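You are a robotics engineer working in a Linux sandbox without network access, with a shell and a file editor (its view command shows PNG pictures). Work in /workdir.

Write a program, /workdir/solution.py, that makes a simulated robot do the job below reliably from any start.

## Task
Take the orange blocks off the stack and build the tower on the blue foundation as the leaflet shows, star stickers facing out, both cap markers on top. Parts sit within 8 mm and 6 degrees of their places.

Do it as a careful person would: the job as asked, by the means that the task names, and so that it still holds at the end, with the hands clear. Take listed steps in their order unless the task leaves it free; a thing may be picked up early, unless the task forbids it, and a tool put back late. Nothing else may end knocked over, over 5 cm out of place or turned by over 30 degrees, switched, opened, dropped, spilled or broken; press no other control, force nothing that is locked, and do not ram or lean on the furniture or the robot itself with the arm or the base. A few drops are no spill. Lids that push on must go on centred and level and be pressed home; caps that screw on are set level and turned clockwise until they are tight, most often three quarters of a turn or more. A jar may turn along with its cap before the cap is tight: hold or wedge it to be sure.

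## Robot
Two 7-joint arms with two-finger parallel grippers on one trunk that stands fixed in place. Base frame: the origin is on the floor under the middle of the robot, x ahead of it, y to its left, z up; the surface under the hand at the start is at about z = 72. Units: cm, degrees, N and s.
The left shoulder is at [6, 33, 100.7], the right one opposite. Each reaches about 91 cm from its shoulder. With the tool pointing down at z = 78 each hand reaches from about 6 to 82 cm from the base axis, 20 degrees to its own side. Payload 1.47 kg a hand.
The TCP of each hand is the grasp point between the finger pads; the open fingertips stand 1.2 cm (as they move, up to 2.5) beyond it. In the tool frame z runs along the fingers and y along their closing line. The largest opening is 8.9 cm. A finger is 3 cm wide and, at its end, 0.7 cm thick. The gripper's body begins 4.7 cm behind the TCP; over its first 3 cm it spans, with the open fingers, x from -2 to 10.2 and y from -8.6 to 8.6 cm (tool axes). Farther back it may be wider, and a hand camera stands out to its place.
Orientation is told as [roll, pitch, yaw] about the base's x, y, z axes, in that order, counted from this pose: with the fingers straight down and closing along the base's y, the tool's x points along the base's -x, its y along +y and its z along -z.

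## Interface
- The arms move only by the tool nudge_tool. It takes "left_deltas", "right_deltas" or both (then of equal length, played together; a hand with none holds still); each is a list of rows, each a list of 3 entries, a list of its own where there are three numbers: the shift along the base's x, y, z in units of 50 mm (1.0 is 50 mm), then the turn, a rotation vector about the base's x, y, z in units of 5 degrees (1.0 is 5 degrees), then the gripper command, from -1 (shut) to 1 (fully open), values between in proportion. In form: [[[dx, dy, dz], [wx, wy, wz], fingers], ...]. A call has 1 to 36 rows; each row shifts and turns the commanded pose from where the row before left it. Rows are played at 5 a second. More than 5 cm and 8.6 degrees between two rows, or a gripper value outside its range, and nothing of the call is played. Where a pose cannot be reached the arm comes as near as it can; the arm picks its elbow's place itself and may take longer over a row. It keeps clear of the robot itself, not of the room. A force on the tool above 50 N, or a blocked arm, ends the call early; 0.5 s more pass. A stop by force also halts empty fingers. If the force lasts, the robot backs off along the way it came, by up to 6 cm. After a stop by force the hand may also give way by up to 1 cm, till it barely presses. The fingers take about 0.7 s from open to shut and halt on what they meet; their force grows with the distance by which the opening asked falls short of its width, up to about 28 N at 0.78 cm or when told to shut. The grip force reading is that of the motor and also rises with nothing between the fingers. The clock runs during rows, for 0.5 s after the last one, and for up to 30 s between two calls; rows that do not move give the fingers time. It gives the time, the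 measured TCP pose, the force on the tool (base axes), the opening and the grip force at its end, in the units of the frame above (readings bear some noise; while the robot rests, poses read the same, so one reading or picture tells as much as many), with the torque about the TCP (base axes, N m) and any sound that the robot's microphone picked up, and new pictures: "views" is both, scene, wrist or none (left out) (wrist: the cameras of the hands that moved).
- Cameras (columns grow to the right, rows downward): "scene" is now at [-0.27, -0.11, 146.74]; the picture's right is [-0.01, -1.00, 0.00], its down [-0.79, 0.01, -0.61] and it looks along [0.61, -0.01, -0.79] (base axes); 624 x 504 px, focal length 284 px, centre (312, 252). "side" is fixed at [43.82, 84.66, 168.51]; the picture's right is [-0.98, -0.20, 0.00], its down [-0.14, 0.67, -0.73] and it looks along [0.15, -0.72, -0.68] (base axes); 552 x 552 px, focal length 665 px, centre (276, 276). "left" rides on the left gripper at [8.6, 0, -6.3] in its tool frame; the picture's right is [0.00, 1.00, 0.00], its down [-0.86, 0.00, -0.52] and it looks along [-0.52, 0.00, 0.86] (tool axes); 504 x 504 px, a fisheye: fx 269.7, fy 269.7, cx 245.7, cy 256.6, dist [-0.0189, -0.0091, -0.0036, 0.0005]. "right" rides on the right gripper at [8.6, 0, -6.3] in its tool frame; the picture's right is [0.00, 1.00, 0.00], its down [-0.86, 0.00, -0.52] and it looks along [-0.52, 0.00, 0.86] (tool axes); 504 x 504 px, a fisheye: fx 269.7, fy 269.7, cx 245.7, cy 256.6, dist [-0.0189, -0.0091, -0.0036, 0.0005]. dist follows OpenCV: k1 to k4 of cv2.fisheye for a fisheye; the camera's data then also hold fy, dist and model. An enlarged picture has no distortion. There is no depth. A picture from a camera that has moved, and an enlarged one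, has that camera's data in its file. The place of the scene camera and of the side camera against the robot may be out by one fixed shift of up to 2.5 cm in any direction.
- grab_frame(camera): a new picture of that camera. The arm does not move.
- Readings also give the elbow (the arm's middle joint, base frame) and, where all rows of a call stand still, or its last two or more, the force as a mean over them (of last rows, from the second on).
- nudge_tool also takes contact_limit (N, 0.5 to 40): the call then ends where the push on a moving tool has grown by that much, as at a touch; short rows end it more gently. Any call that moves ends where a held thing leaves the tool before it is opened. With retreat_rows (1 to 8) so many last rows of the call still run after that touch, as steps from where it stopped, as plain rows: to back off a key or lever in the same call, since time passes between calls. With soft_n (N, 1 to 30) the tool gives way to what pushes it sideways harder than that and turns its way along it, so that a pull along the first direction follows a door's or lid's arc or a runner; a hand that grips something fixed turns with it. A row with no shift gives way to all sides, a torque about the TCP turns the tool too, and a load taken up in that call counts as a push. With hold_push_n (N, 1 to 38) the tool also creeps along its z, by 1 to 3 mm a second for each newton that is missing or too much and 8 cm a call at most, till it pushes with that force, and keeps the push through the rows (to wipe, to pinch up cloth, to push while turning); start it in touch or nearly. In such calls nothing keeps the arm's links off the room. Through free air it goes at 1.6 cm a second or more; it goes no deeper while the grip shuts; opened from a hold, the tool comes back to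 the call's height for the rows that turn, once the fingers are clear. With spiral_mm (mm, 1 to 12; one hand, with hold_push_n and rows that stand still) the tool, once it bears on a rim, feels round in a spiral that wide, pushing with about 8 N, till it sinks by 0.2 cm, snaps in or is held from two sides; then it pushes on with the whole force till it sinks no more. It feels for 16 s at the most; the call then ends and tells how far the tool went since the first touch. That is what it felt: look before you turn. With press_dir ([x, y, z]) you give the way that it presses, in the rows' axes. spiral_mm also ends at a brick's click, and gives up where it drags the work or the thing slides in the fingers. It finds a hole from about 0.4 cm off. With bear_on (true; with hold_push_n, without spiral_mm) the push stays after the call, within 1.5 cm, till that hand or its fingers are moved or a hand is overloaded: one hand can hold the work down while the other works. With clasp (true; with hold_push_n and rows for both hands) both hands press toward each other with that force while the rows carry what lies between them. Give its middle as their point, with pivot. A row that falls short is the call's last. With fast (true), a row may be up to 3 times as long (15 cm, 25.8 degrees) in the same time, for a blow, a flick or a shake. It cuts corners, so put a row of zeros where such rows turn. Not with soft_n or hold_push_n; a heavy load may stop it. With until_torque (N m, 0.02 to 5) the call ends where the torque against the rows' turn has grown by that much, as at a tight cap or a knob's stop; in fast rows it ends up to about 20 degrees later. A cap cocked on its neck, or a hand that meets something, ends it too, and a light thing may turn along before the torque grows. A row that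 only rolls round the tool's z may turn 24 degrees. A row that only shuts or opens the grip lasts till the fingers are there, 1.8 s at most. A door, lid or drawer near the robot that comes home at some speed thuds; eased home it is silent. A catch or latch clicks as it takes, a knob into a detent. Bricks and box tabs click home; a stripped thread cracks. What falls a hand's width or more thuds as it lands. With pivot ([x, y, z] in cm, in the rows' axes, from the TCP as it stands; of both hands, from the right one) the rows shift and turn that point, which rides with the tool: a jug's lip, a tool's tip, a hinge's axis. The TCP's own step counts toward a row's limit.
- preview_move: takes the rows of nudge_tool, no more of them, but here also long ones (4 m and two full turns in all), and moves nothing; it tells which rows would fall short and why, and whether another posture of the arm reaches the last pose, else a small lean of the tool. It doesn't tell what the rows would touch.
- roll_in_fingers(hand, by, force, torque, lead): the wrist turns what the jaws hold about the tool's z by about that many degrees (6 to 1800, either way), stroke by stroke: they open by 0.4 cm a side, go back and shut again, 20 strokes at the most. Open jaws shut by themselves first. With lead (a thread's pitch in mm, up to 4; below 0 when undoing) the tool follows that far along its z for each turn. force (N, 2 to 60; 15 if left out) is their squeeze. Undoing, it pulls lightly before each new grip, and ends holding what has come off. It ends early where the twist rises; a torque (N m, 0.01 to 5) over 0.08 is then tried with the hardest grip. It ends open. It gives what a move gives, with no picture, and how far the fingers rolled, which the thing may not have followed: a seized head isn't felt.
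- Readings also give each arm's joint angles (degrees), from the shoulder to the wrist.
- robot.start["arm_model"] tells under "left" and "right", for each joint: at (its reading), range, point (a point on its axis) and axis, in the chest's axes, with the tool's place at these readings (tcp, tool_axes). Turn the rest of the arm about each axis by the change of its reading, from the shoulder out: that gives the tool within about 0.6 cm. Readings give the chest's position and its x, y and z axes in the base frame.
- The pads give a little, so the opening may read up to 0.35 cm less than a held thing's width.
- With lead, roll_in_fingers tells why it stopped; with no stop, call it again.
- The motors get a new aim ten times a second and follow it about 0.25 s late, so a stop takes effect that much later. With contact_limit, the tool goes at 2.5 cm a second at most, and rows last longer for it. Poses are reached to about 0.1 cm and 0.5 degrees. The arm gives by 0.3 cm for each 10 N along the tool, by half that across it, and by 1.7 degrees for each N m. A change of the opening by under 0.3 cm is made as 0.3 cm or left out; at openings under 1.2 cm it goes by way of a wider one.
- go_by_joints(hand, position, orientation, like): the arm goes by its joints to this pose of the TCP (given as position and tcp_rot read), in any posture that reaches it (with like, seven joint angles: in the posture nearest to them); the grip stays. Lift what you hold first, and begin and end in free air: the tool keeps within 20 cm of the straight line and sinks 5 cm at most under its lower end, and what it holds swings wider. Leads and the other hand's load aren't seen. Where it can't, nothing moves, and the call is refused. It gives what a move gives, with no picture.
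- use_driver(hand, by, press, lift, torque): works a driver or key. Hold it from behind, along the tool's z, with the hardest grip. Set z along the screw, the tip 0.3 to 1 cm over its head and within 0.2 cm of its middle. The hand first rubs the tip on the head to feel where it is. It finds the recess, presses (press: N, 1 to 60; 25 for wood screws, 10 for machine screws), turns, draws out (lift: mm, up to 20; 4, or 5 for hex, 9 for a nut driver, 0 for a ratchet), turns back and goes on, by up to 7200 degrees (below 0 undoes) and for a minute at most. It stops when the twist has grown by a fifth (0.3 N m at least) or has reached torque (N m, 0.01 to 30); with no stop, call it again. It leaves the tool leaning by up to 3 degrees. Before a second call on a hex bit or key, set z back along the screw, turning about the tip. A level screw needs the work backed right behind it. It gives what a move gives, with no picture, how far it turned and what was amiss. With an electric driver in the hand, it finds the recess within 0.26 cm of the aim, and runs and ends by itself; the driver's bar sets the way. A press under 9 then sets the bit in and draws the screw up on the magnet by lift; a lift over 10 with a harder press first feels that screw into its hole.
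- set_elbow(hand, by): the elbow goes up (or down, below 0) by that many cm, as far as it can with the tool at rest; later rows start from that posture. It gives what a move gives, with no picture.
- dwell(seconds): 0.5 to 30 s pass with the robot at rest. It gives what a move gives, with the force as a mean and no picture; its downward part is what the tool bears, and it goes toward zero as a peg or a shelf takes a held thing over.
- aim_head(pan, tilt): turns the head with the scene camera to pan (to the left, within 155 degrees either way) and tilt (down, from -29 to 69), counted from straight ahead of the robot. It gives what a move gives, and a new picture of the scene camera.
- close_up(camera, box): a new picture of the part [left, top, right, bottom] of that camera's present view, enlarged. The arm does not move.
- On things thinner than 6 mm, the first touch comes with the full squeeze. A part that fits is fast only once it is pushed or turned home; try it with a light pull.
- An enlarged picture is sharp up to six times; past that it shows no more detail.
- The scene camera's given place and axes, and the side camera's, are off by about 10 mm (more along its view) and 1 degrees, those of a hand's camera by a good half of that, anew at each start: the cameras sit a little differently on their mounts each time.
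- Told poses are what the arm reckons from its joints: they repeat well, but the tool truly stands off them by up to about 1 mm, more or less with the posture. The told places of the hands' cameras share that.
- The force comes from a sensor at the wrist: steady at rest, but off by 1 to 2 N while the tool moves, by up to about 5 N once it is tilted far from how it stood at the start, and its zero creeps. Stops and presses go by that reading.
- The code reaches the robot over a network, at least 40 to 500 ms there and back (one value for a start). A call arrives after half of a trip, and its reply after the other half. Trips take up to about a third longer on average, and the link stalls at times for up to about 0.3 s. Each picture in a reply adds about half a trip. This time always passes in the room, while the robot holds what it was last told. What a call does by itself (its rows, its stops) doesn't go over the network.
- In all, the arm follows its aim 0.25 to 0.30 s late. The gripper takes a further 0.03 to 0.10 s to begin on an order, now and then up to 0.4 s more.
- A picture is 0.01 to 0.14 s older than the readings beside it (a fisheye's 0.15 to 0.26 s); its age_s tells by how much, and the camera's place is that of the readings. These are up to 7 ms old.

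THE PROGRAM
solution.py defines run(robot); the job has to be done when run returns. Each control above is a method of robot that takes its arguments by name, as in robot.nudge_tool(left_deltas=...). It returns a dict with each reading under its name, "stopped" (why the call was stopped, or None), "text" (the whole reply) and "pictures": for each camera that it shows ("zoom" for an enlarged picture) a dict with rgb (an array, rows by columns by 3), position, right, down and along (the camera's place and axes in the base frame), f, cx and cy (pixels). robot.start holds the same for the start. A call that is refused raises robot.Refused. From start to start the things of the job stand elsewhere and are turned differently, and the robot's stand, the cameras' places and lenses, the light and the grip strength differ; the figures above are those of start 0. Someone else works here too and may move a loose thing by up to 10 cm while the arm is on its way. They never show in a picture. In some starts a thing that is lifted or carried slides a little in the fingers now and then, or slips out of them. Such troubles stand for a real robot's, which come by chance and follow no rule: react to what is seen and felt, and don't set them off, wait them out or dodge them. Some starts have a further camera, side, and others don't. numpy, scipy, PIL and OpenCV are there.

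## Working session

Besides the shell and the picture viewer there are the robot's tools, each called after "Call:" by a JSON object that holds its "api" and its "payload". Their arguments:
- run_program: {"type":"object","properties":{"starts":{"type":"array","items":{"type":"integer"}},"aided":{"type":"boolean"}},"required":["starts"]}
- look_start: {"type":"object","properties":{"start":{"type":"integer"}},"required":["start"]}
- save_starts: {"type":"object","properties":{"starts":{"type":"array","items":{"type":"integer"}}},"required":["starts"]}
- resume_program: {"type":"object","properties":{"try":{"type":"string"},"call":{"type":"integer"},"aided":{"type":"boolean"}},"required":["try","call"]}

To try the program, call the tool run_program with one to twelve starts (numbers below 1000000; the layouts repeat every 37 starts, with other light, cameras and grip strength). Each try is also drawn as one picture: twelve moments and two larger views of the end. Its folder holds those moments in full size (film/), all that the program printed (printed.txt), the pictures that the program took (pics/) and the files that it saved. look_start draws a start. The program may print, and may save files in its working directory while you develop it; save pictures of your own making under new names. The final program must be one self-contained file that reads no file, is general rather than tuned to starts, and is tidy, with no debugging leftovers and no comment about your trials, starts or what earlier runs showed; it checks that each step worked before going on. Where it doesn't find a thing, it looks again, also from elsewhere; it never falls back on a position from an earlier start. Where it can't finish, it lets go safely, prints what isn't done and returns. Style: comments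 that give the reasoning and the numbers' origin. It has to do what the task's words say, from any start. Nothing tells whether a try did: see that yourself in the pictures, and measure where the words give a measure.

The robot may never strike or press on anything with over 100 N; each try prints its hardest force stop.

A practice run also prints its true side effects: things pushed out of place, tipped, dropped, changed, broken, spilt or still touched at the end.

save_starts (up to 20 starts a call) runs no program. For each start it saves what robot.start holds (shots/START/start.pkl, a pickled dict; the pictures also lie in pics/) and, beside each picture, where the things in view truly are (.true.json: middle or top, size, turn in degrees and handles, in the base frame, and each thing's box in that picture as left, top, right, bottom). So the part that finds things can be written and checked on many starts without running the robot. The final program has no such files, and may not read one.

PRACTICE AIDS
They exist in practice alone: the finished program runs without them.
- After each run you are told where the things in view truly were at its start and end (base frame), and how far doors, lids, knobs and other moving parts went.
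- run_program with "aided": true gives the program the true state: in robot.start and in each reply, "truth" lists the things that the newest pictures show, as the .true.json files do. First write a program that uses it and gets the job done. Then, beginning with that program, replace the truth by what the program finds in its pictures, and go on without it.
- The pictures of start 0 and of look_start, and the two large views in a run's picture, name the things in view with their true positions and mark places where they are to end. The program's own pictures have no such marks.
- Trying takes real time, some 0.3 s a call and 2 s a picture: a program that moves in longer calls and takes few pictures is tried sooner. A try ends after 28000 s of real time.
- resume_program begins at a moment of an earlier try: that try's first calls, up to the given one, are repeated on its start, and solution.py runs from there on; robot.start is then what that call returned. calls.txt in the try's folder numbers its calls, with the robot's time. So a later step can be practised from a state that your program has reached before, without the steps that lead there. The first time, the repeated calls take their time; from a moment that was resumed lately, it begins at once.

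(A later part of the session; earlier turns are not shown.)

```bash
cd /workdir && ls && cat build.sh && wc -l src/*.py
```

```text
build.sh
dev
exp
iksim.py
looks.py
mock0.py
mont.py
offplan.py
ortho.py
pics
reach.py
runs
sheet.py
shots
showlog.py
solution.py
src
start0
summ.py
t1.py
t10.py
t11.py
t12.py
t13.py
t14.py
t14b.py
t14c.py
t15.py
t2.py
t3.py
t3b.py
t4.py
t5.py
t6.py
t7.py
t8.py
t9.py
truth.py
v
vt.py
#!/bin/bash
# build.sh [aided|dev]: concatenates src/*.py into solution.py
cd /workdir
case "$1" in
  aided) cat src/10_head.py src/20_motion.py src/22_joints.py src/25_arm.py dev/aided.py src/40_plan.py src/50_job.py dev/log.py > solution.py;;
  dev) cat src/*.py dev/hooks.py > solution.py;;
  *) cat src/*.py > solution.py;;
esac
python3 -c "import ast;ast.parse(open('solution.py').read())"
  247 src/10_head.py
  196 src/20_motion.py
   83 src/22_joints.py
   94 src/25_arm.py
  115 src/30_view.py
  189 src/32_fit.py
  111 src/34_search.py
  187 src/36_eyes.py
  325 src/40_plan.py
  219 src/50_job.py
 1766 total
```

```bash
cd /workdir && cat src/10_head.py
```

```text
"""Builds the leaflet's block tower on the blue foundation.

The blocks are wider than the jaws open, so each is carried by one stud, and each cap by one wall.
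Everything is found with the two hand cameras, by fitting the known shapes to the pictures.
Units are cm and degrees; a pose is a 4 x 4 matrix in the base frame.
"""
import contextlib
import itertools

import cv2
import numpy as np
from scipy import ndimage
from scipy.spatial.transform import Rotation

# Sizes of the kit. A part's frame lies in the middle of its underside, x along its length.
PITCH = 10.3                     # from stud to stud
STUD_HEIGHT = 2.5
STUD_WIDTH = 5.3                 # near its foot, where the pads take it
SOCKET = 6.0                     # the square holes in an underside
CAP_WALL = 0.8
BODY = {'block': (20.3, 10.1, 10.2), 'cap': (8.6, 8.6, 9.4),
        'foundation': (43.7, 23.0, 3.0), 'stack': (43.7, 33.4, 3.0)}
STUD_GRID = {'block': (2, 1), 'cap': (0, 0), 'foundation': (4, 2), 'stack': (4, 3)}
LEAFLET = (19.3, 42.0, 26.5)     # an easel: depth, width, height; its print faces its -x ...
LEAFLET_LEAN = 30.0              # ... and leans back by this much
PLATE, LAYER = BODY['foundation'][2], BODY['block'][2]
TABLE = 72.0                     # its height, as the task gives it

HANDS = ('left', 'right')
DOWN = np.diag([-1.0, 1.0, -1.0])    # the tool's axes at roll = pitch = yaw = 0


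def other_hand(hand):
    return HANDS[hand == HANDS[0]]


class Trouble(Exception):
    """A step did not go as planned; the hand is free again and the step may be tried anew."""


class GiveUp(Exception):
    """The job cannot be finished."""


# ---------------------------------------------------------------- poses

def pose(rotation=np.eye(3), position=(0, 0, 0)):
    T = np.eye(4)
    T[:3, :3], T[:3, 3] = rotation, position
    return T


def turn(vector):
    """The rotation matrix of a rotation vector in degrees."""
    return Rotation.from_rotvec(np.asarray(vector, float), degrees=True).as_matrix()


def turn_vector(matrix):
    return Rotation.from_matrix(matrix).as_rotvec(degrees=True)


def upright(x, y, z, yaw=0.0):
    return pose(turn([0, 0, yaw]), (x, y, z))


def yaw_of(T):
    return np.degrees(np.arctan2(T[1, 0], T[0, 0]))


def tilt_of(T):
    return np.degrees(np.arccos(np.clip(T[2, 2], -1, 1)))


def inverse(T):
    return np.linalg.inv(T)


def apply(T, points):
    """Points (n x 3) through one pose or a stack of poses."""
    return np.asarray(points) @ np.swapaxes(T[..., :3, :3], -1, -2) + T[..., None, :3, 3]


def shifted(T, offset):
    out = np.array(T, float)
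    out[..., :3, 3] += offset
    return out


def raised(T, height):
    return shifted(T, (0, 0, height))


def difference(A, B):
    """The distance and the angle between two poses."""
    return np.linalg.norm(A[:3, 3] - B[:3, 3]), np.linalg.norm(turn_vector(A[:3, :3] @ B[:3, :3].T))


def between(A, B, share):
    spin = turn_vector(B[:3, :3] @ A[:3, :3].T)
    return pose(turn(share * spin) @ A[:3, :3], A[:3, 3] + share * (B[:3, 3] - A[:3, 3]))


def grid(*axes):
    return np.array(list(itertools.product(*axes)), float).reshape(-1, len(axes))


def wrap(angle, period=360.0):
    return (angle + period / 2) % period - period / 2


# ---------------------------------------------------------------- the things on the table

class Part:
    """A block, cap, plate or the leaflet. A starred block has its sticker on its -y side."""

    def __init__(self, kind, T, starred=False, plate=None):
        self.kind, self.T, self.starred = kind, T, starred
        self.plate = plate           # the plate that it stands on and would move with
        self.handled = False         # whether it has left the place where it stood at first

    def studs(self):
        """The middles of the studs' feet, in the part's frame."""
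        nx, ny = STUD_GRID[self.kind]
        return grid((np.arange(nx) - (nx - 1) / 2) * PITCH, (np.arange(ny) - (ny - 1) / 2) * PITCH,
                    [BODY[self.kind][2]])

    def sockets(self):
        return self.studs() * (1, 1, 0) if self.kind == 'block' else np.zeros((1, 3))

    def astray(self):
        """Whether it neither sits on studs nor stands upright on the table."""
        return self.plate is None and (tilt_of(self.T) > 0.1 or self.T[2, 3] > TABLE + 0.1)

    def boxes(self):
        """The solid as boxes in the part's frame: middles and half sizes, the body first."""
        if self.kind == 'leaflet':
            depth, width, height = LEAFLET
            tops = height * np.arange(1, 7) / 6      # the easel as a staircase that encloses it
            back = (tops - tops[0]) * np.tan(np.radians(LEAFLET_LEAN))
            half = np.c_[(depth - back) / 2, np.full(6, width / 2), tops / 2]
            return np.c_[back / 2, np.zeros(6), tops / 2], half
        size = np.array(BODY[self.kind])
        studs = self.studs() + (0, 0, STUD_HEIGHT / 2)
        stud = np.array([STUD_WIDTH, STUD_WIDTH, STUD_HEIGHT]) / 2
        return np.vstack([size * (0, 0, 0.5), studs]), np.vstack([size / 2] + [stud] * len(studs))

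    def middle(self):
        return apply(self.T, [(0, 0, BODY[self.kind][2] / 2)])[0]

    def skin(self):
        """Points on the body's faces, closer together than a stud is wide, and on the studs' tops."""
        size = np.array(BODY[self.kind])
        points = grid(*(np.linspace(-0.5, 0.5, int(length / 4.5) + 2) for length in size))
        return np.vstack([(points[abs(points).max(1) == 0.5] + (0, 0, 0.5)) * size, self.studs() + (0, 0, STUD_HEIGHT)])


class Obstacles:
    """Parts as upright prisms that reach down to the table: nothing is ever passed from below."""

    def __init__(self, parts, table, walls):
        self.table, self.walls = table, walls        # the walls' x ahead and y to the right
        rows = []
        for part in parts:
            middles, halves = part.boxes()
            R = part.T[:3, :3]
            level = R[:, np.argmin(abs(R[2, :2]))]            # an axis of the part that lies level
            along = level[:2] / np.linalg.norm(level[:2])
            axes = np.array([[*along, 0], [-along[1], along[0], 0], [0, 0, 1]])
            middles, halves = apply(part.T, middles), halves @ abs(axes @ R).T
            rows += [(*m[:2], *along, *h[:2], m[2] + h[2]) for m, h in zip(middles, halves)]
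        self.prisms = np.array(rows, np.float32).reshape(-1, 7)
        self.top = self.prisms[:, 6].max(initial=table)

    def lift_needed(self, points, radii):
        """How far each set of balls (... x n x 3) must rise to be clear; below 0 where it is clear."""
        points, radii = points.astype(np.float32), np.asarray(radii, np.float32)
        need = self.table + radii - points[..., 2]
        for x, y, cos, sin, half_x, half_y, top in self.prisms:
            dx, dy = points[..., 0] - x, points[..., 1] - y
            out_x = np.maximum(abs(dx * cos + dy * sin) - half_x, 0)
            out_y = np.maximum(abs(dy * cos - dx * sin) - half_y, 0)
            inside = radii ** 2 - out_x ** 2 - out_y ** 2
            need = np.maximum(need, np.where(inside > 0, top + np.sqrt(abs(inside)) - points[..., 2], -99))
        walled = (points[..., 0] + radii > self.walls[0]) | (points[..., 1] - radii < self.walls[1])
        return np.where(walled, 99, need).max(-1)

    def leave_room(self, part, T):
        """Whether an upright part could stand at a pose with nothing but studs in its way."""
        underside = part.skin()[part.skin()[:, 2] == 0]
        return self.lift_needed(apply(T, underside - 0.8 * np.sign(underside) + (0, 0, STUD_HEIGHT + 0.5)), 0.05) < 0


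class World:
    """What is known of the things on the table."""

    def __init__(self):
        self.parts = []
        self.foundation = self.stack = None

    def obstacles(self, skip=None):
        if not self.parts:           # nothing is known yet, but nothing of the kit is higher than the leaflet
            return Obstacles([], TABLE + LEAFLET[2] + 1, (88, -90))
        # The walls lie beyond everything that stands on the table, and beyond the robot's own elbow room.
        corners = np.vstack([apply(part.T, grid(*np.transpose([middle - half, middle + half])))
                             for part in self.parts for middle, half in [[box[0] for box in part.boxes()]]])
        walls = (max(corners[:, 0].max() + 2, 88), min(corners[:, 1].min() - 2, -68))
        return Obstacles([part for part in self.parts if part is not skip], TABLE, walls)

    def group(self, base):
        """A thing, and all that stands on it."""
        return [base] + [part for part in self.parts if part.plate is base]

    def move(self, base, T):
        change = T @ inverse(base.T)
        for part in self.group(base):
            part.T = change @ part.T

    def covered(self, part):
        """Whether something lies on a part that stands upright."""
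        return not part.astray() and not self.obstacles(part).leave_room(part, raised(part.T, BODY[part.kind][2]))

    def seats(self, part):
        """All poses in which free studs would take a part, each as a plate and the pose in its frame."""
        for plate in (self.stack, self.foundation):
            tops = {}                # the highest stud over each stud of the plate
            for other in self.group(plate):
                if other is not part:
                    relative, blocked = inverse(plate.T) @ other.T, other.kind == 'cap'
                    for x, y, z in apply(relative, other.sockets() if blocked else other.studs()):
                        key = (round(2 * x / PITCH), round(2 * y / PITCH))
                        tops[key] = max(tops.get(key, 0), np.inf if blocked else PLATE + LAYER * round((z - PLATE) / LAYER))
            for a, b in itertools.combinations(tops, 2) if part.kind == 'block' else zip(tops, tops):
                if tops[a] == tops[b] < np.inf and abs(a[0] - b[0]) + abs(a[1] - b[1]) <= 2:
                    for yaw in (0, 90, 180, 270) if a == b else (90, 270) if a[0] == b[0] else (0, 180):
                        yield plate, upright((a[0] + b[0]) * PITCH / 4, (a[1] + b[1]) * PITCH / 4, tops[a], yaw)

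    def settle(self, part):
        """Works out from a part's measured pose whether it stands on the table or on studs, and levels it there."""
        (x, y, z), part.plate = part.T[:3, 3], None
        if tilt_of(part.T) < 4:
            layer = TABLE + PLATE + LAYER * round((z - TABLE - PLATE) / LAYER)
            for plate in (self.stack, self.foundation):
                gaps = apply(part.T, part.sockets())[:, None, :2] - apply(plate.T, plate.studs())[:, :2]
                if abs(z - layer) < 1 and np.linalg.norm(gaps, axis=2).min(1).max() < 1.2:
                    part.T, part.plate = upright(x, y, layer, yaw_of(part.T)), plate
            if z < TABLE + 1:
                part.T = upright(x, y, TABLE, yaw_of(part.T))
```

```bash
cd /workdir && cat src/20_motion.py src/22_joints.py src/25_arm.py
```

```text
# ---------------------------------------------------------------- reach and free paths

def fingertip(gap):
    """How far the fingertips stand beyond the TCP: 1.2 cm when open, 2.5 cm when shut, on an arc."""
    return np.interp(gap, [0, 3, 5.3, 7.1, 8.9], [2.5, 2.4, 2.1, 1.75, 1.2])


def body_points(gap):
    """Points on the hull of the hand in the tool frame, taken from pictures of it; the fingers are left out."""
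    return np.vstack([grid([-1, 1], [-gap / 2 - 4.1, gap / 2 + 4.1], [-5.6]),       # knuckles
                      grid([-2.1, 2.1], [-4.8, 0, 4.8], [-4.7]),                    # body
                      grid([-2.9, 2.9], [-4.8, 0, 4.8], [-10]),
                      grid([-3.6, 3.6], [-4.5, 0, 4.5], [-14, -18, -22, -27]),      # flange and last link
                      grid([-5.3], [-2.2, 2.2], [-7.8, -11.4]),                     # the box on its back
                      grid([7.5, 10.2], [-1.4, 1.4], [-6.2, -9.5])])                # camera


def finger_points(gap):
    return grid([-1.5, 1.5], [-gap / 2 - 1.1, 0, gap / 2 + 1.1], [fingertip(gap), -2])


def hand_points(gap):
    return np.vstack([body_points(gap), finger_points(gap)])


def to_coordinates(T):
    """A tool pose as x, y, z, yaw and the two parts of its lean; a carried part stays level as yaw runs."""
    M = T[:3, :3] @ DOWN
    quaternion = Rotation.from_matrix(M).as_quat()
    yaw = wrap(2 * np.degrees(np.arctan2(quaternion[2], quaternion[3])))
    return np.r_[T[:3, 3], yaw, turn_vector(turn([0, 0, -yaw]) @ M)[:2]]


def to_poses(coordinates):
    c = np.atleast_2d(coordinates)
    zero = np.zeros(len(c))
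    T = np.tile(np.eye(4), (len(c), 1, 1))
    T[:, :3, :3] = turn(np.c_[zero, zero, c[:, 3]]) @ turn(np.c_[c[:, 4:], zero]) @ DOWN
    T[:, :3, 3] = c[:, :3]
    return T


# Weights that make cm and degrees comparable: a row may take 5 cm or 8.6 degrees.
EFFORT = np.array([1, 1, 1, 0.5, 0.5, 0.5])


def measured(path):
    """The length of a path of coordinates, and a function that gives its points at any distances along it."""
    run = np.r_[0, np.cumsum(np.linalg.norm(np.diff(path, axis=0) * EFFORT, axis=1) + 1e-6)]
    return run[-1], lambda distance: np.stack([np.interp(distance, run, column) for column in path.T], 1)


def along(path):
    """Poses about 2.5 cm apart along a path of coordinates."""
    length, at = measured(path)
    return to_poses(at(np.linspace(0, length, int(length / 2.5) + 2)))


class Reach:
    """What one arm can reach, from the link lengths in robot.start['arm_model']."""
    SPARE = 0.6          # cm kept from the full stretch
    NEAREST = 22.0       # cm from shoulder to wrist, below which the arm folds onto itself
    TRUNK = 36.0         # nearer than this x, a carried block could swing against the robot's trunk
    ROLL_GAP = 18.0      # the last joint stops 5 degrees short of camera-to-shoulder; the rest is for the elbow's swing

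    def __init__(self, start, hand):
        self.joints = Joints(start, hand)
        self.shoulder, elbow, wrist = self.joints.points[[1, 3, 5]]
        tool_z, tcp = self.joints.tool[:3, 2], self.joints.tool[:3, 3]
        self.upper, self.fore = np.linalg.norm(elbow - self.shoulder), np.linalg.norm(wrist - elbow)
        self.behind = (tcp - wrist) @ tool_z                 # the wrist lies this far behind the TCP ...
        self.aside = np.linalg.norm(tcp - wrist - self.behind * tool_z)    # ... and this far off its axis

    def wrist(self, T):
        """The wrist's place nearest the shoulder, and its bearing round the tool's z from the camera."""
        on_axis = T[..., :3, 3] - self.behind * T[..., :3, 2]
        x, y = (np.sum((self.shoulder - on_axis) * T[..., :3, k], -1) for k in (0, 1))
        roll = np.arctan2(y, x)
        side = np.cos(roll)[..., None] * T[..., :3, 0] + np.sin(roll)[..., None] * T[..., :3, 1]
        return on_axis + self.aside * side, np.degrees(roll)

    def spare(self, T):
        """The stretch left at each pose, in cm; below 0 where it is out of reach."""
        wrist, roll = self.wrist(T)
        distance = np.linalg.norm(wrist - self.shoulder, axis=-1)
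        spare = self.upper + self.fore - self.SPARE - distance
        return np.where((distance > self.NEAREST) & (abs(roll) > self.ROLL_GAP), spare, -99)

    def balls(self, T, points, margin):
        """Balls round the given tool points and along the forearm, with the elbow up."""
        wrist = self.wrist(T)[0]
        line = wrist - self.shoulder
        distance = np.linalg.norm(line, axis=-1, keepdims=True)
        line = line / distance
        up = np.array([0, 0, 1.0]) - line * line[..., 2:]
        up /= np.linalg.norm(up, axis=-1, keepdims=True)
        along = (self.upper ** 2 - self.fore ** 2 + distance ** 2) / (2 * distance)
        elbow = self.shoulder + along * line + np.sqrt(np.maximum(self.upper ** 2 - along ** 2, 0)) * up
        # The elbow swings as it likes, so only half of its height over the line is counted on.
        elbow = (elbow + self.shoulder + along * line) / 2
        forearm = np.stack([wrist + share * (elbow - wrist) for share in (0, 0.2, 0.4, 0.6, 0.8)], -2)
        radii = np.r_[np.zeros(len(points)), np.full(5, 6.0)] + margin
        return np.concatenate([apply(T, points), forearm], -2), radii

    def clear(self, T, points, obstacles, margin):
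        return obstacles.lift_needed(*self.balls(T, points, margin)) <= 0

    def perch(self, T, obstacles):
        """A pose over T, or nearer the shoulder, that is high enough to be left or reached by the joints.

        Such a move may sink by 5 cm, and the fingertips stand 2.5 cm lower still.
        """
        T = raised(T, max(obstacles.top + 9 - T[2, 3], 0))
        outward = np.r_[T[:2, 3] - self.shoulder[:2], 0]
        radius = np.linalg.norm(outward)
        poses = shifted([T] * 20, np.outer(np.linspace(min(radius, 62), 30, 20) / radius - 1, outward))
        return poses[np.argmax(self.spare(poses) > 2)]

    def routes(self, start, goal, points, obstacles, margin, headroom):
        """Free paths between two poses as rows of coordinates, the plainest first.

        After the straight line come ways that are straight or bent over the ground, and as low as they can be:
        the height follows what has to be passed, plus as much of the headroom as the arm can reach.
        """
        a, b = to_coordinates(start), to_coordinates(goal)
        short = wrap(b[3] - a[3])
        line = np.array([a, np.r_[b[:3], a[3] + short, b[4:]]])
        if (self.spare(along(line)) >= -0.2).all() and self.clear(along(line), points, obstacles, margin + 1).all():
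            yield line
        inward = self.shoulder[:2] - (a[:2] + b[:2]) / 2
        inward /= np.linalg.norm(inward)
        timings = ((0, 1), (0.25, 0.75), (0, 0.5), (0.5, 1))          # when along the way the hand turns
        for bend, spin, (begin, end) in itertools.product((0, 8, 16, 26, -10), (short, short - 360 * np.sign(short)), timings):
            step = np.r_[b[:2] - a[:2], 0, spin, b[4:] - a[4:]]
            s = np.linspace(0, 1, int((np.linalg.norm(step * EFFORT) + 2 * abs(bend)) / 1.5) + 3)
            path = a + np.outer(s, step)
            path[:, 3:] = a[3:] + np.outer(np.clip((s - begin) / (end - begin), 0, 1), step[3:])
            path[:, :2] += np.outer(np.sin(np.pi * s) * bend, inward)
            path[:, 0] = np.maximum(path[:, 0], min(a[0], b[0], self.TRUNK))
            path[:, 2] = min(a[2], b[2])
            path = self._with_heights(path, a[2], b[2], points, obstacles, margin, headroom)
            if path is not None:
                yield path

    def route(self, angles, start, goal, points, obstacles, margin, headroom):
        """The first free path that the arm can follow with ease from this posture, else the best one, or None."""
        best, most = None, -0.1
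        for path in itertools.islice(self.routes(start, goal, points, obstacles, margin, headroom), 12):
            room = self.joints.room(angles[None], along(path), obstacles)[0]
            if room > most:
                best, most = path, room
            if most > 0.5:
                break
        return best

    def _with_heights(self, path, first, last, points, obstacles, margin, headroom):
        T = to_poses(path)
        if (abs(self.wrist(T)[1]) < self.ROLL_GAP).any():
            return None
        need = path[:, 2] + obstacles.lift_needed(*self.balls(T, points, margin))
        need = ndimage.maximum_filter1d(need, 3)          # covers what lies between two samples
        need[[0, -1]] = np.maximum(need[[0, -1]], (first - headroom, last - headroom))
        # Rise once and sink once, with no dips between.
        hull = np.minimum(np.maximum.accumulate(need), np.maximum.accumulate(need[::-1])[::-1])
        for extra in np.linspace(headroom, 0, 4):
            height = hull + extra
            if extra == headroom:                         # with reach to spare, ramps replace the steps
                distance = abs(np.subtract.outer(*[np.arange(len(path))] * 2))
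                height = np.maximum(height, (height - 3.0 * distance).max(1))
            height = np.maximum(height, min(first, last))
            out = np.vstack([path[:1], path, path[-1:]])
            out[:, 2] = np.r_[first, max(height[0], first), height[1:-1], max(height[-1], last), last]
            T = to_poses(out[1:-1])
            if (self.spare(T) >= -0.2).all() and self.clear(T, points, obstacles, margin - 0.3).all():
                return out
        return None


def timed(path, speed):
    """The path cut into calls of at most 34 rows, which speed up and slow down gently and ease round corners."""
    length, at = measured(path)
    gain = 1.0           # cm per row per row: 0.25 m/s^2, far too little to swing a block in the fingers
    for calls in itertools.count(1):
        pieces = []
        for begin, end in itertools.pairwise(np.linspace(0, length, calls + 1)):
            s = np.linspace(begin, end, int((end - begin) / 0.25) + 3)
            kink = np.linalg.norm((at(s - 1.5) + at(s + 1.5) - 2 * at(s)) * EFFORT, axis=1)
            limit = np.minimum(speed, 2.0 / (kink + 1e-6))
            limit[[0, -1]] = min(speed, 0.3)
            v = np.sqrt((limit ** 2 + 2 * gain * abs(s[:, None] - s)).min(1))
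            clock = np.r_[0, np.cumsum(2 * np.diff(s) / (v[1:] + v[:-1]))]
            pieces.append(at(np.interp(np.linspace(0, clock[-1], int(clock[-1]) + 2), clock, s)))
        if max(map(len, pieces)) <= 35:
            return [to_poses(piece) for piece in pieces]



class Joints:
    """An arm's joints, from robot.start['arm_model'], to foresee what posture a path will leave it in.

    The arm follows rows with the least joint motion, so its posture depends on the whole way it has come.
    """

    def __init__(self, start, hand):
        model = start['arm_model'][hand]
        chest = pose(np.array(start['chest axes']).T, start['chest position'])
        self.rest, self.range = np.array(model['at']), np.array(model['range'])
        self.points = apply(chest, model['point'])
        self.axes = np.array(model['axis']) @ chest[:3, :3].T
        self.axes /= np.linalg.norm(self.axes, axis=1, keepdims=True)
        self.tool = chest @ pose(Rotation.from_matrix(np.array(model['tool_axes']).T).as_matrix(), model['tcp'])
        self.twists = np.zeros((7, 4, 4))
        self.twists[:, :3, :3] = np.cross(np.eye(3), self.axes[:, None])
        self.twists[:, :3, 3] = np.cross(self.points, self.axes)

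    def forward(self, angles):
        """The tool's pose, and each joint's point and axis, for one set of angles or a stack of them."""
        change = np.radians(angles - self.rest)[..., None, None]
        links = np.eye(4) + np.sin(change) * self.twists + (1 - np.cos(change)) * (self.twists @ self.twists)
        for k in range(1, 7):
            links[..., k, :, :] = links[..., k - 1, :, :] @ links[..., k, :, :]
        points = (links[..., :3, :3] @ self.points[..., None])[..., 0] + links[..., :3, 3]
        return links[..., 6, :, :] @ self.tool, points, (links[..., :3, :3] @ self.axes[..., None])[..., 0]

    def toward(self, angles, goals, free=np.ones(7)):
        """One step of least joint motion (in metres and radians, as the arm weighs them) for a stack of postures."""
        T, points, axes = self.forward(angles)
        miss = np.c_[(goals[..., :3, 3] - T[:, :3, 3]) / 100,
                     np.radians(turn_vector(goals[..., :3, :3] @ T[:, :3, :3].swapaxes(1, 2)))]
        effect = np.concatenate([np.cross(axes, T[:, None, :3, 3] - points) / 100, axes], -1) * free[:, None]
        step = np.degrees(effect @ np.linalg.solve(effect.swapaxes(1, 2) @ effect + 1e-5 * np.eye(6), miss[..., None]))[..., 0]
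        return angles + step / np.maximum(abs(step).max(1, keepdims=True) / 20, 1)

    def postures(self, T, swings):
        """Postures that reach a pose with the elbow up, swung aside by each of these angles of the third joint."""
        x, y = (T[:3, 3] - 20 * T[:3, 2] - self.points[0])[:2]           # about where the wrist is
        heading, mirror = np.degrees(np.arctan2(y, x)), np.sign(self.axes[0, 2])
        roll = wrap(heading - to_coordinates(T)[3] + 180)
        angles = np.array([(mirror * heading, 10, swing, 100, 0, 70, mirror * roll) for swing in swings])
        for _ in range(20):
            angles = self.toward(angles, T, np.array([1, 1, 0, 1, 1, 1, 1.0]))
        return wrap(angles)

    def balls(self, angles):
        """Balls round the elbow, forearm and wrist. The housings stand out 10 cm along their joints' axes."""
        _, points, axes = self.forward(angles)
        elbow, wrist = points[..., 3, :], points[..., 5, :]
        tube = wrist + np.sum((elbow - wrist) * axes[..., 4, :], -1, keepdims=True) * axes[..., 4, :]
        balls = [wrist + share * (end - wrist) for end in (elbow, tube) for share in (0.2, 0.4, 0.6, 0.8)]
        balls += [point + side * axes[..., joint, :] for side in (-4, 4)
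                  for point, joint in ((elbow, 3), (0.75 * elbow + 0.25 * wrist, 3), (wrist, 5), (0.8 * wrist + 0.2 * tube, 5))]
        return np.stack(balls, -2), np.full(len(balls), 6.0)

    def clear_between(self, first, last, obstacles):
        """Whether the hand and the links pass clear of things as all joints turn evenly between two postures."""
        angles = np.linspace(first, last, 25)
        hand = apply(self.forward(angles)[0], hand_points(OPEN))
        return max(obstacles.lift_needed(hand, 1.5).max(), obstacles.lift_needed(*self.balls(angles)).max()) < 0

    def room(self, starts, poses, obstacles):
        """How freely the arm gets along closely spaced poses from each posture: 1 is ample, below 0 it fails."""
        angles = [starts]
        for T in poses:
            angles.append(self.toward(self.toward(angles[-1], T), T))
        angles = np.array(angles[1:])
        ends = np.minimum(angles - self.range[:, 0], self.range[:, 1] - angles).min((0, 2))
        miss = np.linalg.norm(self.forward(angles)[0][..., :3, 3] - poses[:, None, :3, 3], axis=-1).max(0)
        whirl = abs(np.diff(angles[..., ::2], axis=0)).max((0, 2))     # large near a singular posture
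        clearance = -obstacles.lift_needed(*self.balls(angles)).max(0)
        return np.min([(ends - 3) / 15, (0.8 - miss) / 0.5, (20 - whirl) / 10, clearance / 4, np.ones(len(ends))], 0)

    def posture(self, poses, obstacles):
        """The best posture from which to go along these poses, and its room."""
        swings = np.arange(-60, 61, 15)
        starts = self.postures(poses[0], swings)
        room = self.room(starts, poses, obstacles)
        best = np.argmax(room - abs(swings) / 300)
        return starts[best], room[best]


# ---------------------------------------------------------------- moving an arm

OPEN = 8.9                       # the largest opening of the jaws
BRISK, STEADY, SLOW = 4.0, 3.0, 0.8      # cm per row: empty, carrying, and close to things


class Arm:
    """One arm, with its latest readings."""

    def __init__(self, robot, hand):
        self.robot, self.hand, self.reach = robot, hand, Reach(robot.start, hand)
        self.load = self.held = None     # the part in the fingers, and its pose in the tool frame
        self.note(robot.start)
        self.aim = self.T            # the commanded pose, from which the next rows count
        self.opening = OPEN          # the commanded opening

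    def note(self, reply):
        tilt = Rotation.from_euler('xyz', reply[f'{self.hand}_tcp_rot'], degrees=True).as_matrix()
        self.T = pose(tilt @ DOWN, reply[f'{self.hand}_position'])
        self.gap = reply[f'{self.hand}_finger_gap']
        self.angles = np.array(reply[f'{self.hand}_joint angles'], float)
        if self.load:
            self.load.T = self.T @ self.held

    def settle(self, aim):
        """The tool scatters round its aim by 0.1 cm and 0.5 degrees; only a clear miss is taken over in full."""
        distance, angle = difference(aim, self.T)
        self.aim = between(aim, self.T, 1.0 if distance > 0.5 or angle > 2 else 0.25)

    def play(self, poses, **options):
        """One call through the given poses. Returns why it was stopped, or None."""
        poses = [self.aim, *poses]
        fingers = float(np.clip(2 * self.opening / OPEN - 1, -1, 1))
        rows = [[((B[:3, 3] - A[:3, 3]) / 5).tolist(), (turn_vector(B[:3, :3] @ A[:3, :3].T) / 5).tolist(), fingers]
                for A, B in itertools.pairwise(poses)]
        reply = self.robot.nudge_tool(**{f'{self.hand}_deltas': rows}, **options)
        self.note(reply)
        aim = poses[-1]
        if reply['stopped']:         # the command then stays where the tool got to on its way
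            passed = [between(A, B, share) for A, B in itertools.pairwise(poses) for share in np.linspace(0, 1, 9)]
            aim = min(passed, key=lambda P: np.dot(difference(P, self.T), (1, 0.3)))
        self.settle(aim)
        if self.load and (self.gap < CAP_WALL / 2 or 'left the tool' in (reply['stopped'] or '')):
            kind, self.load = self.load.kind, None
            raise Trouble(f'a {kind} slipped out of the {self.hand} hand')
        return reply['stopped']

    def through(self, poses):
        """One call through free air."""
        stopped = self.play(poses)
        if stopped:
            raise Trouble(f'the {self.hand} arm was stopped: {stopped}')
        distance, angle = difference(self.T, poses[-1])
        if distance > 1.5 or angle > 4:
            raise Trouble(f'the {self.hand} arm fell short by {distance:.1f} cm and {angle:.0f} degrees')

    def follow(self, path, speed):
        for piece in timed(path, speed):
            self.through(piece[1:])

    def swing(self, angles):
        """Goes by the joints to a posture. Returns whether it got there."""
        goal = self.reach.joints.forward(angles)[0]
        try:
            reply = self.robot.go_by_joints(
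                hand=self.hand, position=goal[:3, 3].tolist(), like=angles.tolist(),
                orientation=Rotation.from_matrix(goal[:3, :3] @ DOWN).as_euler('xyz', degrees=True).tolist())
        except self.robot.Refused:
            return False
        self.note(reply)
        self.settle(goal)
        return not reply['stopped']

    def legs(self, goals, step):
        """Poses along straight legs from the commanded pose through the goals."""
        poses = []
        for A, B in itertools.pairwise([self.aim, *goals]):
            count = int(max(np.multiply(difference(A, B), (1, 0.5))) / step) + 1
            poses += [between(A, B, k / count) for k in range(1, count + 1)]
        return poses if len(poses) <= 36 else self.legs(goals, 1.2 * step)

    def feel(self, goals, force):
        """Goes through nearby poses and stops at a touch of that force. Returns why it stopped, or None."""
        return self.play(self.legs(goals, 0.45), contact_limit=force)     # guarded rows go 0.5 cm at most

    def glide(self, goals, speed=SLOW):
        """Goes through nearby poses in free air."""
        self.through(self.legs(goals, speed))

    def jaws(self, opening):
        self.opening = opening
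        self.play([self.aim] * 2)    # the first row lasts till the fingers are there, the second lets them settle
```

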